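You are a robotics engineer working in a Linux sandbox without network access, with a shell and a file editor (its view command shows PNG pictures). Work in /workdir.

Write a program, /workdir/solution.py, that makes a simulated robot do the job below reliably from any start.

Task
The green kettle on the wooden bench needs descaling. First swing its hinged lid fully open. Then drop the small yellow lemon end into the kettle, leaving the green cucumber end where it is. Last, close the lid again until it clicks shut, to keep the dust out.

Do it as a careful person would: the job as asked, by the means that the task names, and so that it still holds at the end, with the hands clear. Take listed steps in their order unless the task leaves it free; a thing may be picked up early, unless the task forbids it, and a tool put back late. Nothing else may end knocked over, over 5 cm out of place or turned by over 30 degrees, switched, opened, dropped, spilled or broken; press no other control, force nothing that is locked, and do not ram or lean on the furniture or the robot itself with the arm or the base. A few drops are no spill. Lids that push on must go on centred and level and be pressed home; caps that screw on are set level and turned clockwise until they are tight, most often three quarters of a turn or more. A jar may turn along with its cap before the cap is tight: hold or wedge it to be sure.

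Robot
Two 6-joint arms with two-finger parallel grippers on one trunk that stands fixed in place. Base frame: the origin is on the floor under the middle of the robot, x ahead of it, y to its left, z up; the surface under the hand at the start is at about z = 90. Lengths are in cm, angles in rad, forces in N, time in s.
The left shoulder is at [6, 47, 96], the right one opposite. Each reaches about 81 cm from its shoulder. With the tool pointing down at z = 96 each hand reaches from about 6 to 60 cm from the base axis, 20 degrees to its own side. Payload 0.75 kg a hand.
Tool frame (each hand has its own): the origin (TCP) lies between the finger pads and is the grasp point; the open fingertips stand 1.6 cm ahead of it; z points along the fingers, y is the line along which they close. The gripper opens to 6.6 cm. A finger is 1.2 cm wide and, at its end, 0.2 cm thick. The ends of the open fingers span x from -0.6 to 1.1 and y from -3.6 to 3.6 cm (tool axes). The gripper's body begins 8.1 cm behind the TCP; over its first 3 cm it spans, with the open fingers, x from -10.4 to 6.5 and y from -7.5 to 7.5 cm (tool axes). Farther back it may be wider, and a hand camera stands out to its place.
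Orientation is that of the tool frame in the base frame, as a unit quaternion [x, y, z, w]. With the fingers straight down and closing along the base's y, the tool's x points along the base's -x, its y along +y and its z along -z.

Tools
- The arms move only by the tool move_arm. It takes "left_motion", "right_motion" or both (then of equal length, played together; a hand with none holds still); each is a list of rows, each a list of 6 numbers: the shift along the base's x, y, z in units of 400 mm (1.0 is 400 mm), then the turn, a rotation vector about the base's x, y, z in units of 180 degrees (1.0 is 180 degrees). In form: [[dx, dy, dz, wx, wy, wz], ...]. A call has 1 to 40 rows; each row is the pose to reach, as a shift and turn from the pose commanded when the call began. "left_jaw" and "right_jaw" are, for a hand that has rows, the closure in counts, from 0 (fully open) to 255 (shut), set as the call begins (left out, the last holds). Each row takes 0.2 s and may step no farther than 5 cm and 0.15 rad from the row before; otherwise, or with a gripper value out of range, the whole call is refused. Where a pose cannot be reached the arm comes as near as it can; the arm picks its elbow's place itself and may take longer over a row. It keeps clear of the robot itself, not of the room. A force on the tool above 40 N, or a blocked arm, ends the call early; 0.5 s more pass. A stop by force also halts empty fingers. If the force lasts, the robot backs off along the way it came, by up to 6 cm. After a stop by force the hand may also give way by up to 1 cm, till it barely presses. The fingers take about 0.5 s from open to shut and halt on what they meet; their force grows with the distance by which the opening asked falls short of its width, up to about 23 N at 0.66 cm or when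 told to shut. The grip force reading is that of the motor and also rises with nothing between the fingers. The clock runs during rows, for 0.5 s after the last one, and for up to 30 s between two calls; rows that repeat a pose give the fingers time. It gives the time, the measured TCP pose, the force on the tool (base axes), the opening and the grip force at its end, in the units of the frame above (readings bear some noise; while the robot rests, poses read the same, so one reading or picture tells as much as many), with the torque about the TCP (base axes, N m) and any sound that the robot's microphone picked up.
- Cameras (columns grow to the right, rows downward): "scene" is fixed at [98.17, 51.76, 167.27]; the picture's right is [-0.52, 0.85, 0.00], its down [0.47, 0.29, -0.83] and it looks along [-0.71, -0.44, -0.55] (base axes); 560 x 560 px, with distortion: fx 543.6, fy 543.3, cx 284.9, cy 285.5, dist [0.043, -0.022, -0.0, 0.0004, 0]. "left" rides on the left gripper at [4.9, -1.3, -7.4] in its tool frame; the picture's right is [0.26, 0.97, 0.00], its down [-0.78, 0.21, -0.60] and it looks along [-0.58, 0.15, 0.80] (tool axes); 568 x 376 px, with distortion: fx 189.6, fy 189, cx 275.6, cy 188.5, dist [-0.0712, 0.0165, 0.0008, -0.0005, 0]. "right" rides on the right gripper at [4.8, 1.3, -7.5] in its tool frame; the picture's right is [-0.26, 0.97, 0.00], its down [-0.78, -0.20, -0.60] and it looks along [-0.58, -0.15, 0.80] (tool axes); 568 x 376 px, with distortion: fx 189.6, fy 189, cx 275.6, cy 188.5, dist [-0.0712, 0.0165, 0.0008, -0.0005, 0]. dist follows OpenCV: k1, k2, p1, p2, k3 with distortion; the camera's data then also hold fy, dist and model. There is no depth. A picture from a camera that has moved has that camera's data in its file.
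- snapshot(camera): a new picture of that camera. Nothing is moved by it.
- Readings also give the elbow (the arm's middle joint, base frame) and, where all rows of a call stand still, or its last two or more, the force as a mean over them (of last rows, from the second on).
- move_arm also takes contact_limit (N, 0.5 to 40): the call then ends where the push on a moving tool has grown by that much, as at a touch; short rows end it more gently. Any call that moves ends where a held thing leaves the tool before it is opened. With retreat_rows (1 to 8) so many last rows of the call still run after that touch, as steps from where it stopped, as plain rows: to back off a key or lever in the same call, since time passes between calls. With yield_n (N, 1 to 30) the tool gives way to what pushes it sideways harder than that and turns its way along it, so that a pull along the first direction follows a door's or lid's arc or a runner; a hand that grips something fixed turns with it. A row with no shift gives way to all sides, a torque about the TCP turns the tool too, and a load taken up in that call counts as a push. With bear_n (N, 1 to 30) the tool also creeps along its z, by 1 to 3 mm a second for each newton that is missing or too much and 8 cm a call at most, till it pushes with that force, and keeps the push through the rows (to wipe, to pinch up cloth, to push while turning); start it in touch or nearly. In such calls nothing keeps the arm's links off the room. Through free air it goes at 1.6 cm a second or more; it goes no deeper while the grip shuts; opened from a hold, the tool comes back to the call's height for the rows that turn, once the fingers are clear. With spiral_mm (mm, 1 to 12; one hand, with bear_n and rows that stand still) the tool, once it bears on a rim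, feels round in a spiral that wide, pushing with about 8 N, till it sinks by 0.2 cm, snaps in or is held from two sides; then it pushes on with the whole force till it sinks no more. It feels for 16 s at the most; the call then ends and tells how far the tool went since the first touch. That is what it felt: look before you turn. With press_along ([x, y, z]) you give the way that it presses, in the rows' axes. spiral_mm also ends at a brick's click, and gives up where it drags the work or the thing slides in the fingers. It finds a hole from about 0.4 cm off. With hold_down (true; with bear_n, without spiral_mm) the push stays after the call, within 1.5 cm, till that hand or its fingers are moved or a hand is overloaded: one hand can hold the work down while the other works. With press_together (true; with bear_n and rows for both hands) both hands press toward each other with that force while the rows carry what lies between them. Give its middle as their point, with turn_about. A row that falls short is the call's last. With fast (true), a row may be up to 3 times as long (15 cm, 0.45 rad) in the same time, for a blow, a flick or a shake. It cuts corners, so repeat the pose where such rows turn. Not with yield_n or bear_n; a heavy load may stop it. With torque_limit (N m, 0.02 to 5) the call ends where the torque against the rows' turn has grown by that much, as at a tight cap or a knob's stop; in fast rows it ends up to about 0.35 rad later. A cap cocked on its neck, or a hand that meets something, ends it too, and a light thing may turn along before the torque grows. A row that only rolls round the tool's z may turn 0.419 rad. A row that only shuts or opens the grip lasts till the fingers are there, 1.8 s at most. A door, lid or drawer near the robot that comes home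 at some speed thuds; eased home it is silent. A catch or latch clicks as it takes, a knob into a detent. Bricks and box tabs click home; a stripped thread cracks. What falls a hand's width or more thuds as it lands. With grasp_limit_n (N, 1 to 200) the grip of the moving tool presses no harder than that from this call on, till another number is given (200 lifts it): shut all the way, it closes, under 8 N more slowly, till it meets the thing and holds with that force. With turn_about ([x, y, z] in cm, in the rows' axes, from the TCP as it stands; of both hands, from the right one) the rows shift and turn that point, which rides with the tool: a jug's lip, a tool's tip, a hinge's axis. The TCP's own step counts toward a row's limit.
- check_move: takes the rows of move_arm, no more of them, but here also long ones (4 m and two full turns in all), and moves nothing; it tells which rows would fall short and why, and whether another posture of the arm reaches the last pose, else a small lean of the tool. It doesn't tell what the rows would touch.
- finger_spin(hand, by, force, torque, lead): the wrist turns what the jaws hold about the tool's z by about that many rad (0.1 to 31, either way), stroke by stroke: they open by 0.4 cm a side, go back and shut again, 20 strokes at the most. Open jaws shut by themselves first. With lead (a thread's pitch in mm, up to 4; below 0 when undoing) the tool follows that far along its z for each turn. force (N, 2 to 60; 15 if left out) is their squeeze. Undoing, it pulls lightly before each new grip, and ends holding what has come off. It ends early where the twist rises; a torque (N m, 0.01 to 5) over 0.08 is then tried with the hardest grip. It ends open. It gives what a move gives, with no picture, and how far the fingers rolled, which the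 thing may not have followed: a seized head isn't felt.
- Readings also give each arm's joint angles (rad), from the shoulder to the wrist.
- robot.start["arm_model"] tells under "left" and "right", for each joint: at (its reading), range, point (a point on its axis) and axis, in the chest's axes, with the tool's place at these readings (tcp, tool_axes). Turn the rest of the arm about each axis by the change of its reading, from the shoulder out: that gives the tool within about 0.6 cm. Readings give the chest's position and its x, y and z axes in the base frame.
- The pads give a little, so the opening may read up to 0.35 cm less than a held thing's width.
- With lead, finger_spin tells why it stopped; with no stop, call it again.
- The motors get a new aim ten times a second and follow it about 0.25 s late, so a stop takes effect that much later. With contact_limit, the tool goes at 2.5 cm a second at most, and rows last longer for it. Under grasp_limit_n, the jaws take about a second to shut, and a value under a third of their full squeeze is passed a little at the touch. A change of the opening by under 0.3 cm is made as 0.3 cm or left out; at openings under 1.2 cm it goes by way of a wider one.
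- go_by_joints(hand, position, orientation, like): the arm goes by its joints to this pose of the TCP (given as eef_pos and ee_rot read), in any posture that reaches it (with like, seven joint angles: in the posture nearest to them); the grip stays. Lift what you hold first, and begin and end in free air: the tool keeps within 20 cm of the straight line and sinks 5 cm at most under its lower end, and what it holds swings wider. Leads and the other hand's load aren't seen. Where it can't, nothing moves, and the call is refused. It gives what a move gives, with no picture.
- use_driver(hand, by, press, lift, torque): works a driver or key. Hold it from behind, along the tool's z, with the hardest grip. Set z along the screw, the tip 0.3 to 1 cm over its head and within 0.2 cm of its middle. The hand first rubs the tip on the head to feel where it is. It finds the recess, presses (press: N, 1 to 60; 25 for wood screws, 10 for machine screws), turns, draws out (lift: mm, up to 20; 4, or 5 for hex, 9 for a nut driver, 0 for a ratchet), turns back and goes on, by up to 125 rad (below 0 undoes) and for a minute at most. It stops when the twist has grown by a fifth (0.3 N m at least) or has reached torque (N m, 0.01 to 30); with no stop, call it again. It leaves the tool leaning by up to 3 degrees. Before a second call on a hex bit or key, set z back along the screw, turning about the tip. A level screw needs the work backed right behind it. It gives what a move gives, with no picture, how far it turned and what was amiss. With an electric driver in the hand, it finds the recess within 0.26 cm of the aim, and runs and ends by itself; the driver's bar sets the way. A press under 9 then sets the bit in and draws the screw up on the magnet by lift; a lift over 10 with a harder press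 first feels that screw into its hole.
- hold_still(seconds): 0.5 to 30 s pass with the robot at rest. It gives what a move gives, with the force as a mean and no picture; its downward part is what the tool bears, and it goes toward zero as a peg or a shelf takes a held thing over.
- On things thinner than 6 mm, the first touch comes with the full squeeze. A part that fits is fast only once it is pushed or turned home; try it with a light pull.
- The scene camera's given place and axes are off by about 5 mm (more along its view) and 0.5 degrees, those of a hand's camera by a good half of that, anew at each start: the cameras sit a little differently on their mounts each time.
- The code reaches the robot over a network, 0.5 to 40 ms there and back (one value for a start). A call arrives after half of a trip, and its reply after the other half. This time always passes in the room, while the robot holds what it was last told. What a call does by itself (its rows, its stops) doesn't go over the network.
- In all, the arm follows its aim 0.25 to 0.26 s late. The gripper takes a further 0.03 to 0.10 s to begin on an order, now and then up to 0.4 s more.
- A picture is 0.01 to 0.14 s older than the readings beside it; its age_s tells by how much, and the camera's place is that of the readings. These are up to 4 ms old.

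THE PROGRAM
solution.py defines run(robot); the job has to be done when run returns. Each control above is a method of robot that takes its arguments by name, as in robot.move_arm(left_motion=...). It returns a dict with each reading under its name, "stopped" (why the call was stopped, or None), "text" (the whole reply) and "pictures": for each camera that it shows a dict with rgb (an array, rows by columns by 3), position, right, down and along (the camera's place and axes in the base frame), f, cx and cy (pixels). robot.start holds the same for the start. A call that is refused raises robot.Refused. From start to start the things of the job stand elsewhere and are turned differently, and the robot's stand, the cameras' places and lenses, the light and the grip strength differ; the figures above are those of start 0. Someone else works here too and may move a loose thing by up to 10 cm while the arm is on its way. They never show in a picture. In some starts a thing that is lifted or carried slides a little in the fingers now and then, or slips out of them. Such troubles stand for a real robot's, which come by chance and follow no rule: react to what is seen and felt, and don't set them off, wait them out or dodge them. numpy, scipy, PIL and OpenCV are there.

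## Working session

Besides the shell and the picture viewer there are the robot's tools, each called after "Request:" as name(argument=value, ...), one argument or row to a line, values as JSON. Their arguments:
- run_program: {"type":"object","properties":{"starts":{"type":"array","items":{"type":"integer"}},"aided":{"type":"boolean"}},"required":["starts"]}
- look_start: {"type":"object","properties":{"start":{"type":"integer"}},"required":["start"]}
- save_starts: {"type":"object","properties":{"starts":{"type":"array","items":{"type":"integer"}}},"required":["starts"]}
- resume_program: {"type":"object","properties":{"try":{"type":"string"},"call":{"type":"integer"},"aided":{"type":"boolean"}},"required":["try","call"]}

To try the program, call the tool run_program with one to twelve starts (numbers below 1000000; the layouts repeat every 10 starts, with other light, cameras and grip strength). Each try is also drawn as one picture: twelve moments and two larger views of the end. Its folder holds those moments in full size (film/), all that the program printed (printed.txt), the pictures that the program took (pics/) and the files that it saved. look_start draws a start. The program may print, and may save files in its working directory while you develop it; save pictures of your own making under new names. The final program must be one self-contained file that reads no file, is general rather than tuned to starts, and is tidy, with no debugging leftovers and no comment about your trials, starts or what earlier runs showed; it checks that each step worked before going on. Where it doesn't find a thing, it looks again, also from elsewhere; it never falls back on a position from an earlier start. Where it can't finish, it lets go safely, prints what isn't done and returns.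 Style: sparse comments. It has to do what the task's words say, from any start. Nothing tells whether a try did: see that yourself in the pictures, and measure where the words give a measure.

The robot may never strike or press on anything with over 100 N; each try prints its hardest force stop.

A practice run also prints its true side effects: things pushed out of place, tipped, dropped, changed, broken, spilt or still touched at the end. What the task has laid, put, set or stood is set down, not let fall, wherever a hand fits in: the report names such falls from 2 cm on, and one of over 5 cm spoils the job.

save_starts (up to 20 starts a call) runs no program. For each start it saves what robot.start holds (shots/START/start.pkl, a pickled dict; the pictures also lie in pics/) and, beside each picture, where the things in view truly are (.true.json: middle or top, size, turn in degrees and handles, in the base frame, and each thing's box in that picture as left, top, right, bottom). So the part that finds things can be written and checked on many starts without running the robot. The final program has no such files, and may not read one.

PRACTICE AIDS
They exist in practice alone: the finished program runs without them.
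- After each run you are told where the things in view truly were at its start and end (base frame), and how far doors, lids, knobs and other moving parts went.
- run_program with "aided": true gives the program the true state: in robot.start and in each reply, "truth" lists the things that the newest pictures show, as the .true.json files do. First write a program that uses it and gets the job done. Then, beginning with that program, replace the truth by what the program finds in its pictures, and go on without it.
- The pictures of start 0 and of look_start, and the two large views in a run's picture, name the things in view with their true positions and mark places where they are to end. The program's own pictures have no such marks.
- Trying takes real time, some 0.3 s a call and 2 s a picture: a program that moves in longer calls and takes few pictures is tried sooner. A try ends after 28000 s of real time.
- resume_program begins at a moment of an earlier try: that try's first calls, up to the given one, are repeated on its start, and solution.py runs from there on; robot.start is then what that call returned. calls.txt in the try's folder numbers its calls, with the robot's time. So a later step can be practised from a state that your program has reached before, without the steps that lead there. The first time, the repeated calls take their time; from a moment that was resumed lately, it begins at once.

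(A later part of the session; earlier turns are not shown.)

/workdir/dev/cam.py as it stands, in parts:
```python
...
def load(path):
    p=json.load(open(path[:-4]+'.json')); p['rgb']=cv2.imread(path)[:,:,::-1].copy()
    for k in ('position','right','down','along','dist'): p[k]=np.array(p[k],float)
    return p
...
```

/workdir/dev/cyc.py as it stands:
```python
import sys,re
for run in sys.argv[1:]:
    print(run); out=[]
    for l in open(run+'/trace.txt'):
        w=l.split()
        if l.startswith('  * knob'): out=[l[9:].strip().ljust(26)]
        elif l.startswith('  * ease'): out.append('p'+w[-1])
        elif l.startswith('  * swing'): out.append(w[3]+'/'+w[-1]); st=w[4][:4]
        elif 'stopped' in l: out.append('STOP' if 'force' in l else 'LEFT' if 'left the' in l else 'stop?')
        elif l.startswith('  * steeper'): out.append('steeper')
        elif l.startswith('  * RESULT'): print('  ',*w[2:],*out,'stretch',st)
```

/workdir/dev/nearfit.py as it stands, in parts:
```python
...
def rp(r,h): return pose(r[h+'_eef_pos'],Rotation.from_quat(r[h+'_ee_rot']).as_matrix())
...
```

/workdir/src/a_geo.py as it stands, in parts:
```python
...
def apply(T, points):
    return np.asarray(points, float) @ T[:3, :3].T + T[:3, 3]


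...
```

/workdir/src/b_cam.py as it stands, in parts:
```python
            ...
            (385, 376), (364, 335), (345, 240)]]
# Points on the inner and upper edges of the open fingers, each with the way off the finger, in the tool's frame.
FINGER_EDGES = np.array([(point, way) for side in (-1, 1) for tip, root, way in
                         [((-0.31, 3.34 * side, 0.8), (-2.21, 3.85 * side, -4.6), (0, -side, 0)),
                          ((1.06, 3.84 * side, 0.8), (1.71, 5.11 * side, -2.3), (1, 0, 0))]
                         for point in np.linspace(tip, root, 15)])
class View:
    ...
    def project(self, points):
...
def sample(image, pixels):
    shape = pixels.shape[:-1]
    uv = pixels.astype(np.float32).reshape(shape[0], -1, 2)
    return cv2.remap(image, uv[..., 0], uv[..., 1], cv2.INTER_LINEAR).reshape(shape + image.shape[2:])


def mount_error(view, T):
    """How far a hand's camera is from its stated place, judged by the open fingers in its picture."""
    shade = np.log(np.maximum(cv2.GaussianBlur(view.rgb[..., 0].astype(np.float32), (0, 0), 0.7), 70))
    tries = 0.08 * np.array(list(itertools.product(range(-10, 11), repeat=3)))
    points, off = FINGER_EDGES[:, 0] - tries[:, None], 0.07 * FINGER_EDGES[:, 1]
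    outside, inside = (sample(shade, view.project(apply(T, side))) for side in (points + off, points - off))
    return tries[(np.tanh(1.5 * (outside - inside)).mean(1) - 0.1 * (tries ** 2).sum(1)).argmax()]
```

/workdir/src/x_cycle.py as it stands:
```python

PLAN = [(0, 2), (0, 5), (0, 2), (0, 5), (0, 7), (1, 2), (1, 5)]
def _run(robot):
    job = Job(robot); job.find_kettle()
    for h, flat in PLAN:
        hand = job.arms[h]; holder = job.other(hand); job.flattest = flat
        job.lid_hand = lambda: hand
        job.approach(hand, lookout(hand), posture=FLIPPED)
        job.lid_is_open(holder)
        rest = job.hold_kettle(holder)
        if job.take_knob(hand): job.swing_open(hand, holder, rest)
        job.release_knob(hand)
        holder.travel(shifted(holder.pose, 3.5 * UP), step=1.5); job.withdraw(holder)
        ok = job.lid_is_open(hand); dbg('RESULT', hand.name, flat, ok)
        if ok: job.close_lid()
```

View /tmp/m.png

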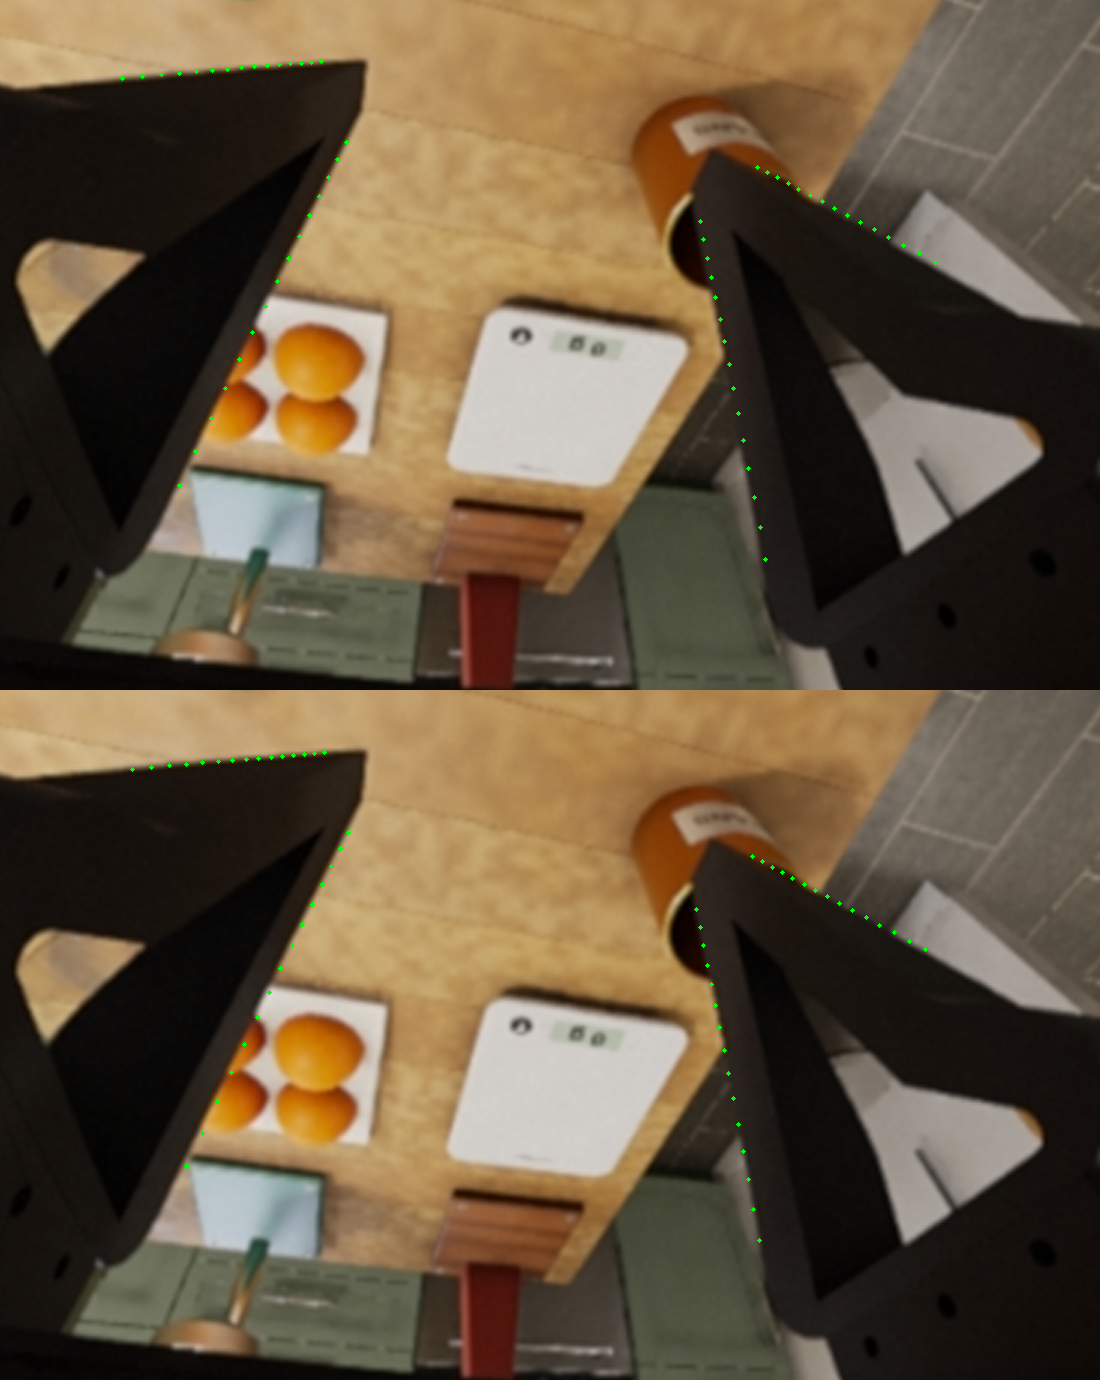

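```bash
cd /workdir; cat > dev/mountall4.py <<'E'
exec(open('/workdir/dev/nearfit.py').read().split("def cases")[0])
import os
S=[]
for f in sorted(glob.glob('shots/*/start.pkl')):
    st=pickle.load(open(f,'rb'))
    for h in ('left','right'): S.append((f.split('/')[1],View(h,st['pictures'][h]),rp(st,h)))
print(len(S)); pickle.dump([(s,v.name) for s,v,T in S],open('/tmp/x.pkl','wb'))
E
python3 dev/mountall4.py; ls shots | tr '\n' ' '
```

```text
40
0 1 10 11 12 13 14 15 16 17 18 19 2 3 4 5 6 7 8 9 
```

Request:
save_starts(
  starts=[137906,59318,904474,12261],
)

```text
shots/137906: start.pkl, pics/000_scene.true.json, pics/000_right.true.json, pics/000_left.true.json
shots/59318: start.pkl, pics/000_scene.true.json, pics/000_right.true.json, pics/000_left.true.json
shots/904474: start.pkl, pics/000_scene.true.json, pics/000_right.true.json, pics/000_left.true.json
shots/12261: start.pkl, pics/000_scene.true.json, pics/000_right.true.json, pics/000_left.true.json
```

```bash
cd /workdir; cat >> dev/mountall4.py <<'E'
def shade(v): return np.log(np.maximum(cv2.GaussianBlur(v.rgb[..., 0].astype(np.float32), (0, 0), 0.7), 70))
SH=[shade(v) for s,v,T in S]
E=[mount_error(v,T) for s,v,T in S]
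def resp(i,P,W,e):
    s,v,T=S[i]; o,n=(sample(SH[i],v.project(apply(T,P-e+k*0.07*W))) for k in (1,-1))
    return np.tanh(1.5*(o-n))
# tip edge: for several x, best z at y=+-3.35
for x in (-0.5,-0.3,0,0.3,0.6,0.9,1.05):
  for y in (3.35,3.6):
    zs=np.arange(1.0,2.6,0.04); R={}
    for side in (-1,1):
        P=np.c_[x+0*zs,side*y+0*zs,zs][None]
        r=np.array([resp(i,P,np.array([0,0,1.]),E[i])[0] for i in range(len(S))])
        R[side]=(round(zs[r.mean(0).argmax()],2),round(float(r.mean(0).max()),2),round(float(np.std(zs[r.argmax(1)])),2))
    print(x,y,R)
ims=[]
for i in (0,1,2,3,12,13):
    s,v,T=S[i]
    for side in (-1,1):
        c=v.project(apply(T,np.array([0.3,3.4*side,1.2])-E[i])); k=7; x0,y0=(c-20).astype(int)
        im=cv2.resize(v.rgb[y0:y0+40,x0:x0+40],None,fx=k,fy=k,interpolation=cv2.INTER_CUBIC); im=(255*(im/255.)**.6).astype(np.uint8)
        for p in [(x,side*3.4,1.6) for x in np.linspace(-0.6,1.1,6)]+list(FINGER_EDGES[:,0]):
            u=v.project(apply(T,np.array(p)-E[i])); cv2.circle(im,tuple(int(a) for a in (u-[x0,y0]+.5)*k),2,(0,255,0),-1)
        ims.append(im)
cv2.imwrite('/tmp/m.png',np.vstack([np.hstack(ims[j:j+4]) for j in (0,4,8)])[:,:,::-1])
E
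python3 dev/mountall4.py
```

```text
48
-0.5 3.35 {-1: (np.float64(2.36), 0.01, 0.48), 1: (np.float64(1.56), 0.09, 0.54)}
-0.5 3.6 {-1: (np.float64(1.56), 0.11, 0.6), 1: (np.float64(1.96), 0.09, 0.51)}
-0.3 3.35 {-1: (np.float64(1.0), 0.11, 0.5), 1: (np.float64(1.48), 0.12, 0.46)}
-0.3 3.6 {-1: (np.float64(2.16), 0.26, 0.41), 1: (np.float64(2.24), 0.15, 0.54)}
0 3.35 {-1: (np.float64(1.68), 0.42, 0.16), 1: (np.float64(1.76), 0.32, 0.25)}
0 3.6 {-1: (np.float64(2.12), 0.29, 0.43), 1: (np.float64(2.28), 0.15, 0.42)}
0.3 3.35 {-1: (np.float64(1.68), 0.42, 0.15), 1: (np.float64(1.76), 0.32, 0.22)}
0.3 3.6 {-1: (np.float64(2.12), 0.29, 0.41), 1: (np.float64(2.28), 0.16, 0.43)}
0.6 3.35 {-1: (np.float64(1.68), 0.45, 0.15), 1: (np.float64(1.76), 0.35, 0.2)}
0.6 3.6 {-1: (np.float64(2.2), 0.5, 0.1), 1: (np.float64(2.24), 0.43, 0.25)}
0.9 3.35 {-1: (np.float64(1.56), 0.61, 0.06), 1: (np.float64(1.6), 0.49, 0.19)}
0.9 3.6 {-1: (np.float64(1.44), 0.54, 0.06), 1: (np.float64(1.48), 0.42, 0.27)}
1.05 3.35 {-1: (np.float64(1.24), 0.54, 0.08), 1: (np.float64(1.24), 0.46, 0.32)}
1.05 3.6 {-1: (np.float64(1.04), 0.53, 0.04), 1: (np.float64(1.04), 0.44, 0.38)}
```

View /tmp/m.png

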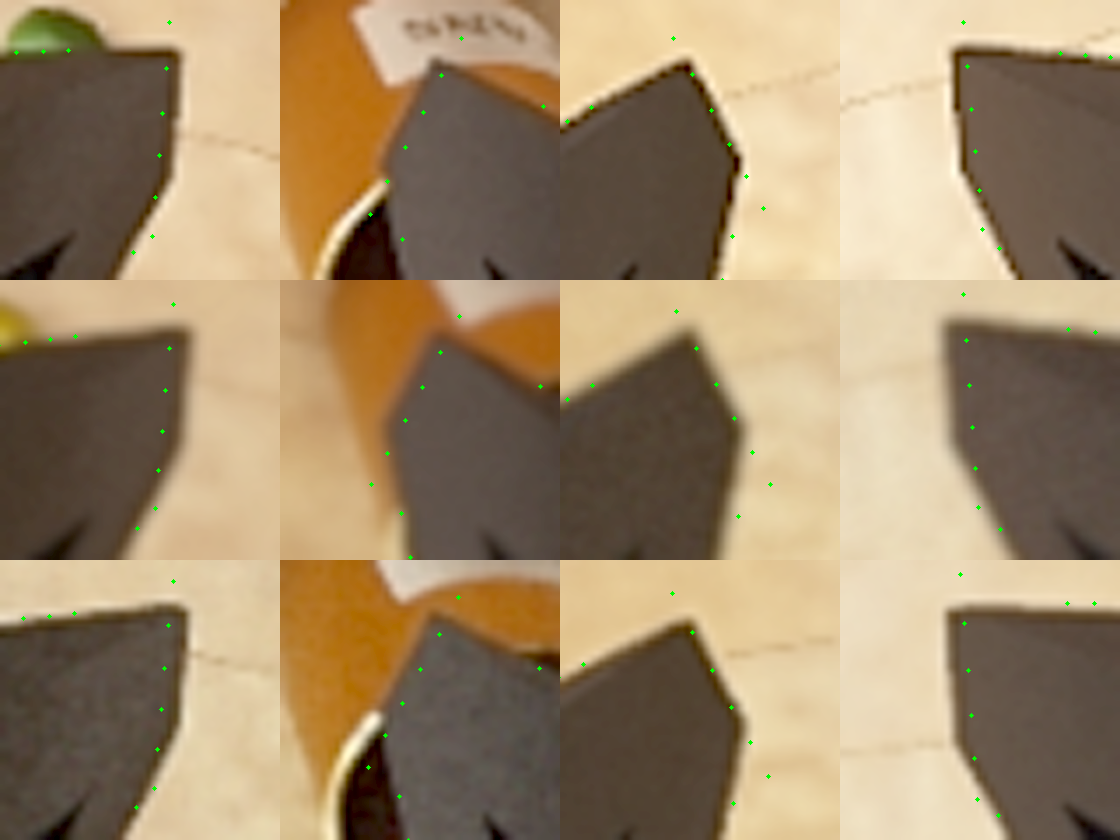

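```bash
cd /workdir; cat > dev/mountall5.py <<'E'
exec(open('/workdir/dev/mountall4.py').read().split("# tip edge")[0])
OLD=FINGER_EDGES.copy()
def edges(y,z): return np.array([(p,(0,-side*0.8,0.5)) for side in (-1,1) for p in np.linspace((0.05,y*side,z),(0.7,y*side,z),15)])
for y,z in ((3.3,1.6),(3.3,1.65),(3.27,1.6),(3.33,1.6),(3.25,1.6)):
    G=edges(y,z); print(y,z,np.mean([resp(i,G[None,:,0],G[:,1],E[i]).mean() for i in range(len(S))]))
def me(i,G,dT=0):
    s,view,T=S[i]
    tries = 0.08 * np.array(list(itertools.product(range(-12, 13), repeat=3)))
    points, off = G[:, 0] - tries[:, None]+dT, 0.07 * G[:, 1]
    outside, inside = (sample(SH[i], view.project(apply(T, side))) for side in (points + off, points - off))
    sc=np.tanh(1.5 * (outside - inside)).mean(1) - 0.1 * (tries ** 2).sum(1)
    return tries[sc.argmax()]-dT,sc.max()
NEW=np.concatenate([OLD,edges(3.3,1.6)]); rng=np.random.default_rng(0); A=[];B=[];J=[]
for i,(s,v,T) in enumerate(S):
    d=rng.uniform(-.04,.04,3)
    a,b,a2,b2=me(i,OLD),me(i,NEW),me(i,OLD,d),me(i,NEW,d)
    A.append(a[0]);B.append(b[0]);J.append(np.r_[a[0]-a2[0],b[0]-b2[0]])
    if np.linalg.norm(a[0]-b[0])>0.15 or s=='137906': print(s,v.name,a[0],round(a[1],2),b[0],round(b[1],2))
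print('std',np.std(A,0),np.std(B,0),'mean',np.mean(A,0),np.mean(B,0),'jitter',np.std(J,0))
E
python3 dev/mountall5.py
```

```text
48
3.3 1.6 0.746605
3.3 1.65 0.73170227
3.27 1.6 0.7121773
3.33 1.6 0.6955397
3.25 1.6 0.6455613
12261 left [-0.08  0.08 -0.16] 0.47 [-0.24  0.    0.24] 0.51
137906 left [ 0.   -0.16 -0.88] 0.54 [ 0.   -0.16 -0.88] 0.58
137906 right [-0.24 -0.24  0.16] 0.77 [-0.24 -0.24  0.16] 0.8
17 right [-0.24  0.    0.24] 0.76 [-0.24 -0.08  0.4 ] 0.79
4 left [ 0.16 -0.16 -0.4 ] 0.58 [ 0.24 -0.16 -0.56] 0.52
std [0.26 0.18 0.28] [0.27 0.18 0.3 ] mean [ 0.01 -0.04 -0.1 ] [ 0.01 -0.04 -0.1 ] jitter [0.03 0.03 0.08 0.03 0.03 0.05]
```

```bash
cd /workdir; python3 - <<'E'
def sub(f,a,b):
    s=open(f).read(); assert s.count(a)==1,(f,a,s.count(a)); open(f,'w').write(s.replace(a,b))
sub('src/b_cam.py','# Points on the inner and upper edges of the open fingers, each with the way off the finger, in the tool\'s frame.','# Points on the inner, upper and end edges of the open fingers, each with the way off the finger (tool frame).')
sub('src/b_cam.py','''(1.71, 5.11 * side, -2.3), (1, 0, 0))]''','''(1.71, 5.11 * side, -2.3), (1, 0, 0)),
                          ((0.05, 3.3 * side, 1.6), (0.7, 3.3 * side, 1.6), (0, -0.8 * side, 0.5))]''')
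sub('src/b_cam.py','range(-10, 11)','range(-12, 13)')
sub('src/x_cycle.py','PLAN = [(0, 2), (0, 5), (0, 2), (0, 5), (0, 7), (1, 2), (1, 5)]','PLAN = [(0, 2)] * 5')
E
cd src; cat a_geo.py b_cam.py c_kettle.py d_lemon.py e_arm.py f_job.py z_debug.py x_cycle.py > ../solution.py; cd ..; python3 -c "import solution"; cat src/final.py
```

```text
import re,ast,sys
parts=[open(f'/workdir/src/{n}.py').read().strip('\n') for n in 'a_geo b_cam c_kettle d_lemon e_arm f_job'.split()]
text='\n\n\n'.join(parts)+'\n'
text=''.join(l for l in text.splitlines(True) if not re.match(r'\s*(dbg\(|keep\(|truth\(\))',l))
tree=ast.parse(text)
open('/workdir/solution.py','w').write(text)
names=[n.id for n in ast.walk(tree) if isinstance(n,ast.Name) and isinstance(n.ctx,ast.Load)]+[n.attr for n in ast.walk(tree) if isinstance(n,ast.Attribute) and isinstance(n.ctx,ast.Load)]
for n in ast.walk(tree):
    if isinstance(n,(ast.FunctionDef,ast.ClassDef)) and n.name not in names and n.name not in('run','__init__'): print('unused def',n.name)
    if isinstance(n,ast.FunctionDef):
        loads={m.id for m in ast.walk(n) if isinstance(m,ast.Name) and isinstance(m.ctx,ast.Load)}
        for m in ast.walk(n):
            if isinstance(m,ast.Name) and isinstance(m.ctx,ast.Store) and m.id not in loads and m.id!='_': print('unused var',n.name,m.id)
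        for a in n.args.args:
            if a.arg not in loads: print('unused arg',n.name,a.arg)
    if isinstance(n,ast.Attribute) and isinstance(n.ctx,ast.Store) and n.attr not in names: print('unused attr',n.attr)
for n in tree.body:
    if isinstance(n,ast.Assign):
        for m in ast.walk(n.targets[0]):
            if isinstance(m,ast.Name) and m.id not in names: print('unused const',m.id)
print(len(text.splitlines()),'lines; longest',max(map(len,text.splitlines())))
```

Request:
run_program(
  starts=[137906],
  aided=true,
)

```text
start 137906: the program ran to its end; ended at 551 s after 351 calls; force stops 5, the hardest at 40 N; side effects: none; picture: runs/038_start137906/film.png
truly, at the start (base frame, cm): kettle lid middle [46.6, -1.0, 109.9], turned to -0.0 degrees (shut 0.0, open 82.0); lemon end middle [29.3, 16.5, 90.9], turned 112.0 degrees; kettle middle [49.4, -1.0, 99.8], turned 0.0 degrees; coffee bean tin middle [39.0, 61.0, 95.0], turned -90.0 degrees; cucumber end middle [34.3, 32.0, 90.9], turned 90.0 degrees; kitchen scale tare button middle [56.4, 53.5, 91.9], slid to -0.0 (shut 0.0, open 0.2); pasta drying rack middle [37.0, -79.0, 105.0], turned 0.0 degrees; washed lettuce leaf middle [59.0, -44.8, 92.7], turned 1.0 degrees; washed lettuce leaf middle [59.0, -52.6, 92.7], turned 7.0 degrees; beech board middle [59.0, -45.0, 90.7], turned -90.0 degrees; washed lettuce leaf middle [59.0, -37.0, 92.7], turned -5.0 degrees; orange half middle [63.0, 38.0, 93.0], turned 90.0 degrees; orange half middle [63.0, 30.0, 93.0], turned 90.0 degrees; kitchen scale middle [65.0, 59.0, 90.9], turned -90.0 degrees
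truly, at the end (base frame, cm): kettle lid middle [46.6, -0.5, 109.9], turned to -0.0 degrees (shut 0.0, open 82.0); lemon end middle [29.3, 16.5, 90.9], turned 112.0 degrees; kettle middle [49.4, -0.4, 99.8], turned 3.0 degrees; kettle switch middle [52.4, -9.9, 92.2], turned to 0.0 degrees (shut 0.0, open 14.0); pasta dough piece middle [54.5, -15.0, 90.8], turned -86.0 degrees; cucumber end middle [34.3, 32.0, 90.9], turned 90.0 degrees; juice glass middle [59.0, 19.5, 94.8], turned -90.0 degrees; pasta dough piece middle [54.5, -25.5, 90.8], turned -95.0 degrees; lid middle [73.0, 19.5, 110.3], turned -90.0 degrees; orange half middle [63.0, 30.0, 93.0], turned 90.0 degrees; ground beef ball middle [67.2, -17.0, 92.8], turned -97.0 degrees; soda bottle middle [73.0, 19.5, 100.4], turned -90.0 degrees; washed lettuce leaf middle [59.0, -37.0, 92.7], turned -5.0 degrees; orange half middle [63.0, 38.0, 93.0], turned 90.0 degrees; ground beef ball middle [69.6, -21.6, 92.9], turned -103.0 degrees; small plate middle [70.0, -18.0, 90.9], turned -90.0 degrees
truly, parts that move: kettle lid turns from 0 (shut) to 82 (open) degrees: -0 at the start, -0 to 82 on the way, -0 at the end; kitchen scale tare button slides from 0 (shut) to 2 (open) mm: -0 at the start, -0 to -0 on the way, -0 at the end; coffee mill wheel turns from 0 (shut) to 360 (open) degrees: -0 at the start, -0 to -0 on the way, -0 at the end; citrus press ram slides from 0 (shut) to 94 (open) mm: 0 at the start, 0 to 0 on the way, 0 at the end; patty press handle turns from 0 (shut) to 104 (open) degrees: -0 at the start, -0 to -0 on the way, -0 at the end; kettle switch turns from 0 (shut) to 14 (open) degrees: -0 at the start, -0 to -0 on the way, 0 at the end
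```

```bash
cd /workdir; python3 dev/cyc.py runs/038*; grep -n -B2 -A2 "force on\|stopped\|over 40\|above" runs/038*/trace.txt | cut -c1-220 | head -70
```

```text
runs/038_start137906
   left 2 True [ 0.32 -0.16 -0.21] 1.87   p2 42.1/1.87 67.1/1.87 82.5/1.87 83.5/1.83 84.9/1.72 stretch 59.5
   left 2 True [ 0.07 -0.12 -0.15] 1.89   p2 42.7/1.91 69.0/1.89 84.1/1.89 84.5/1.89 STOP 84.9/1.89 stretch 59.4
   left 2 True [ 0.11 -0.17 -0.07] 1.85   p2 42.3/1.89 69.4/1.89 84.6/1.87 STOP 84.9/1.87 STOP 86.1/1.81 stretch 59.0
   left 2 True [ 0.07 -0.1  -0.11] 1.87   p2 42.6/1.87 68.5/1.87 83.8/1.87 STOP 84.5/1.89 STOP 84.9/1.87 stretch 59.0
   left 2 True [ 0.26 -0.24 -0.26] 1.89   p2 42.1/1.87 68.0/1.87 82.7/1.89 84.4/1.87 85.9/1.76 stretch 58.6
151-  * swing 82.0 84.5 59.276406530345575 1.89
152-#104 snap scene lid 82.0; lem [29.3, 16.5, 90.9] 112.0; ket [49.4, -0.9, 99.8] 1.0
153:#105 move l [ 53.38  -1.2  117.88] F [14. -8.  4.] op 1.89 stopped in row 3 (left hand): the force on the tool passed its limit at 40 N (the readings are from after the stop); the commanded pose is now the measured o
154-  * swing 85.0 84.9 59.4195556242248 1.89
155-#106 snap scene lid 82.0; lem [29.3, 16.5, 90.9] 112.0; ket [49.4, -0.9, 99.8] 1.0
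--
246-  * swing 79.0 84.6 58.97192279881869 1.87
247-#170 snap scene lid 82.0; lem [29.3, 16.5, 90.9] 112.0; ket [49.4, -0.7, 99.8] 2.0
248:#171 move l [ 53.36  -1.03 117.91] F [ 19. -11.   6.] op 1.87 stopped in row 4 (left hand): the force on the tool passed its limit at 40 N (the readings are from after the stop); the commanded pose is now the measure
249-  * swing 82.0 84.9 59.04347175319784 1.87
250-#172 snap scene lid 82.0; lem [29.3, 16.5, 90.9] 112.0; ket [49.4, -0.7, 99.8] 2.0
251-#173 move r [ 40.34  -1.54 110.59] F [ 6.  7. 20.] op 0.0  
252:#174 move l [ 53.54  -1.1  117.94] F [ 21. -12.   7.] op 1.81 stopped in row 5 (left hand): the force on the tool passed its limit at 40 N (the readings are from after the stop); the commanded pose is now the measure
253-  * swing 85.0 86.1 59.08473675985094 1.81
254-#175 snap scene lid 81.8; lem [29.3, 16.5, 90.9] 112.0; ket [49.5, -0.7, 99.8] 1.0
--
348-  * swing 79.0 83.8 58.871486256962676 1.87
349-#241 snap scene lid 82.0; lem [29.3, 16.5, 90.9] 112.0; ket [49.4, -0.6, 99.8] 2.0
350:#242 move l [ 53.35  -0.91 117.86] F [ 20. -10.   7.] op 1.89 stopped in row 4 (left hand): the force on the tool passed its limit at 40 N (the readings are from after the stop); the commanded pose is now the measure
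351-  * swing 82.0 84.5 59.067548414227865 1.89
352-#243 snap scene lid 82.0; lem [29.3, 16.5, 90.9] 112.0; ket [49.5, -0.6, 99.8] 2.0
353-#244 move r [ 40.37  -1.34 110.6 ] F [11. 13. 26.] op 0.0  
354:#245 move l [ 53.4   -0.94 117.87] F [17. -9.  6.] op 1.87 stopped in row 4 (left hand): the force on the tool passed its limit at 40 N (the readings are from after the stop); the commanded pose is now the measured o
355-  * swing 85.0 84.9 59.05972427973603 1.87
356-#246 snap scene lid 82.0; lem [29.3, 16.5, 90.9] 112.0; ket [49.5, -0.6, 99.8] 2.0
```

```bash
cd /workdir; python3 src/final.py; cp solution.py final_v2.py; diff final_v1.py final_v2.py; sed -n 1,62p solution.py; cat src/d_lemon.py; grep -n -i "truth\|dbg\|open(\|trial\|start [0-9]" solution.py
```

```text
unused arg release_knob self
1150 lines; longest 119
68c68
< # Points on the inner and upper edges of the open fingers, each with the way off the finger, in the tool's frame.
---
> # Points on the inner, upper and end edges of the open fingers, each with the way off the finger (tool frame).
71c71,72
<                           ((1.06, 3.84 * side, 0.8), (1.71, 5.11 * side, -2.3), (1, 0, 0))]
---
>                           ((1.06, 3.84 * side, 0.8), (1.71, 5.11 * side, -2.3), (1, 0, 0)),
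>                           ((0.05, 3.3 * side, 1.6), (0.7, 3.3 * side, 1.6), (0, -0.8 * side, 0.5))]
115,116c116,119
<     def doubt(self, frame):
<         """Covariance of the twist by which this camera's pose error displaces a frame."""
---
>     def doubt(self, frame, steady=False):
>         """Covariance of the twist by which this camera's pose error displaces a frame.
> 
>         A steady frame was just measured from close by, with much the same error in direction."""
120c123
<             pivot, shift, angle = apply(self.pose, [0, 0, 9]), 1.0, 0.06
---
>             pivot, shift, angle = apply(self.pose, [0, 0, 9]), 1.0, 0.013 if steady else 0.06
136c139
<     tries = 0.08 * np.array(list(itertools.product(range(-10, 11), repeat=3)))
---
>     tries = 0.08 * np.array(list(itertools.product(range(-12, 13), repeat=3)))
304c307
< def track_kettle(view, K, angles, span):
---
> def track_kettle(view, K, angles, span, steady=False):
306c309
<     return best_fit((*fit_kettle(view, K, angle, view.doubt(K), span), angle) for angle in angles)
---
>     return best_fit((*fit_kettle(view, K, angle, view.doubt(K, steady), span), angle) for angle in angles)
687c690
< FIRM_PITCH = 9
---
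> FIRM_PITCH, FLAT_PITCH = 9, 2
828c831
<     def sight_kettle(self, arm, near):
---
>     def sight_kettle(self, arm, near, steady=False):
832c835
<             K, match, lid = track_kettle(view, expected, [self.lid], 16)
---
>             K, match, lid = track_kettle(view, expected, [self.lid], 16, steady)
836c839
<         if match < (0.4 if near else 0.5) or shift > (3 if near else 6):
---
>         if match < (0.36 if steady else 0.4 if near else 0.5) or shift > (3 if near else 6):
854c857
<                 if self.sight_kettle(arm, near or i > 0) == np.inf:
---
>                 if self.sight_kettle(arm, near or i > 0, steady=i > 0) == np.inf:
940c943
<                  for pitch in range(FIRM_PITCH, 1, -1)]
---
>                  for pitch in range(FIRM_PITCH, FLAT_PITCH - 1, -1)]
"""Open the kettle's lid, drop the lemon end in, and close the lid until it clicks.

Lengths are in cm and poses are 4x4 matrices. The arms' readings are off by several
degrees, so each hand measures what it is about to touch with its own camera.
"""
import contextlib
import itertools

import cv2
import numpy as np
from scipy.spatial.transform import Rotation

BENCH = 90.0
UP = np.array([0.0, 0.0, 1.0])


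class Failed(Exception):
    pass


# ---------------------------------------------------------------- geometry

def pose(position=(0, 0, 0), rotation=np.eye(3)):
    T = np.eye(4)
    T[:3, :3], T[:3, 3] = rotation, position
    return T


def turn(vector):
    return Rotation.from_rotvec(vector).as_matrix()


def turn_between(A, B):
    return Rotation.from_matrix(B[:3, :3] @ A[:3, :3].T).as_rotvec()


def apply(T, points):
    return np.asarray(points, float) @ T[:3, :3].T + T[:3, 3]


def shifted(T, by):
    return pose(by) @ T


def twist(d):
    return pose(d[:3], turn(d[3:6]))


def unit(v):
    return v / (np.linalg.norm(v, axis=-1, keepdims=True) + 1e-12)


def tool(position, heading, pitch, camera_up=False):
    """Tool pose with level jaws; heading and downward pitch of the fingers in degrees."""
    a, p = np.radians([heading, pitch])
    z = np.array([np.cos(p) * np.cos(a), np.cos(p) * np.sin(a), -np.sin(p)])
    y = np.array([-np.sin(a), np.cos(a), 0]) * (-1 if camera_up else 1)
    return pose(position, np.c_[np.cross(y, z), y, z])


# ---------------------------------------------------------------- pictures

# ---------------------------------------------------------------- the lemon and cucumber ends

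FAN = ring(1, 0, np.linspace(0, 2 * np.pi, 32, endpoint=False))
END_SHAPE = np.vstack([radius * FAN + z * UP for radius, z in ((1.36, 0), (1.12, 1.28), (0.47, 1.6))])


def patch(pixels):
    m = cv2.moments(cv2.convexHull(np.float32(pixels)))
    area = max(m["m00"], 1e-6)
    return np.array([m["m10"], m["m01"]]) / area, area


def rim_of(view, middle, radius):
    """Points round a coloured patch where its tint falls off fastest."""
    tint = cv2.GaussianBlur(view.rgb @ np.float32([-1, 2, -1]), (0, 0), 0.6)
    steps = np.arange(0.5 * radius, 1.5 * radius + 1, 0.2)
    profile = sample(tint, middle + steps[None, :, None] * FAN[:, None, :2])
    fall = (profile[:, :-4] - profile[:, 4:]) * np.exp(-5 * (steps[2:-2] / radius - 1) ** 2)
    reach = steps[2:-2][fall.argmax(1)]
    reach = np.median([np.roll(reach, shift) for shift in (-1, 0, 1)], axis=0)
    return middle + reach[:, None] * FAN[:, :2]


def range_end(view, middle, area):
    """Where an end piece stands that has this middle and area in the picture."""
    sight = view.rays(middle)[0]
    place = view.eye + sight * view.focal[0] * 2.5 / np.sqrt(area) - 0.8 * UP
    for _ in range(4):
        drawn_middle, drawn_area = patch(view.project(place + END_SHAPE))
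        away = np.linalg.norm(place + 0.8 * UP - view.eye)
        place += away * (sight * np.sqrt(drawn_area / area) - view.rays(drawn_middle)[0])
    return place


def find_ends(view, K, yellow, any_hue=False):
    """Yellow or green end pieces on the bench, the most vivid first; reflections in the kettle don't count."""
    r, g, b = np.moveaxis(view.logs(0.6), 2, 0)
    tint, warmth = 2 * g - b - r, r - g
    mask = (warmth > -0.12) & (tint > 0.65) if yellow else (warmth < -0.14) & (g - b > 0.4)
    _, labels, stats, _ = cv2.connectedComponentsWithStats(mask.astype(np.uint8), connectivity=4)
    found = []
    for label in np.flatnonzero(stats[1:, cv2.CC_STAT_AREA] >= 25) + 1:
        v, u = np.nonzero(labels == label)
        middle, area = patch(np.c_[u, v])
        if len(u) < 0.8 * area or max(np.ptp(u), np.ptp(v)) > 2.2 * min(np.ptp(u), np.ptp(v)):
            continue
        radius = np.sqrt(len(u) / np.pi)
        around = (middle + 1.8 * radius * FAN[:, :2])[None]
        vividness, hue = np.percentile(tint[v, u], 85), np.percentile(warmth[v, u], 25)
        if vividness < max(0.9, 2 * np.percentile(sample(tint, around), 70)):
            continue
        orange_or_leaf = not any_hue and not -0.07 < hue < min(0.38, (vividness - 0.65) / 2)
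        if yellow and (orange_or_leaf or sample(np.float32(mask), around).mean() > 0.15):
            continue
        place = range_end(view, *patch(rim_of(view, middle, radius)))
        stretch = (BENCH - view.eye[2]) / min(place[2] - view.eye[2], -1e-6)
        if not 0.62 < stretch < 1.3:
            continue
        if yellow and np.linalg.norm(place - view.eye) < 25 and stretch > 0.8:
            stretch = (1 + stretch) / 2
        place = view.eye + (place - view.eye) * stretch
        x, y, z = apply(np.linalg.inv(K), np.linspace(place, view.eye, 100)).T
        hidden = (np.hypot(x, y) < wall(z) - 1.2) & (z < RIM_HEIGHT)
        if 15 < place[0] < 62 and abs(place[1]) < 60 and not hidden.any():
            found.append((vividness, place))
    return [place for _, place in sorted(found, key=lambda end: -end[0])]


def yellow_at(view, point):
    """The share of lemon colour close round a point."""
    r, g, b = np.moveaxis(view.logs(0.6), 2, 0)
    yellow = np.float32((r - g > -0.12) & (2 * g - b - r > 0.65))
    spots = np.concatenate([radius * FAN for radius in (0.3, 0.6, 0.9)]) @ view.pose[:3, :3].T
    return sample(yellow, view.project(point + spots)[None]).mean()


def disc_on_floor(view, K):
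    """How clearly a lemon-sized disc, darker or yellower than what lies round it, shows on the kettle's floor."""
    grid = np.arange(-6, 6.1, 0.2)
    spots = np.array([(x, y, 2.5) for x in grid for y in grid if np.hypot(x, y) < 6])
    eye = apply(np.linalg.inv(K), view.eye)
    at_rim = spots + (eye - spots) * (RIM_HEIGHT - 2.5) / (eye[2] - 2.5)
    spots = spots[np.hypot(*at_rim[:, :2].T) < 5.2]
    if not len(spots):
        return 0.0
    blue = view.logs(0.7) @ np.float32([-1, -1, 3])
    inner, outer = (sample(blue, view.project(apply(K, spots[:, None] + radius * FAN))) for radius in (0.9, 1.7))
    return np.percentile(outer - inner, 20, axis=1).max()


863:    def lid_is_open(self, arm):
913:    def swing_open(self, hand, holder, rest):
967:            if self.lid_is_open(self.other(hand)):
976:                    self.swing_open(hand, holder, rest)
980:            if self.lid_is_open(hand):
1080:            if not self.lid_is_open(watcher):
1123:            if self.lid_is_open(arm):
1125:            if self.lid_is_open(arm):
```

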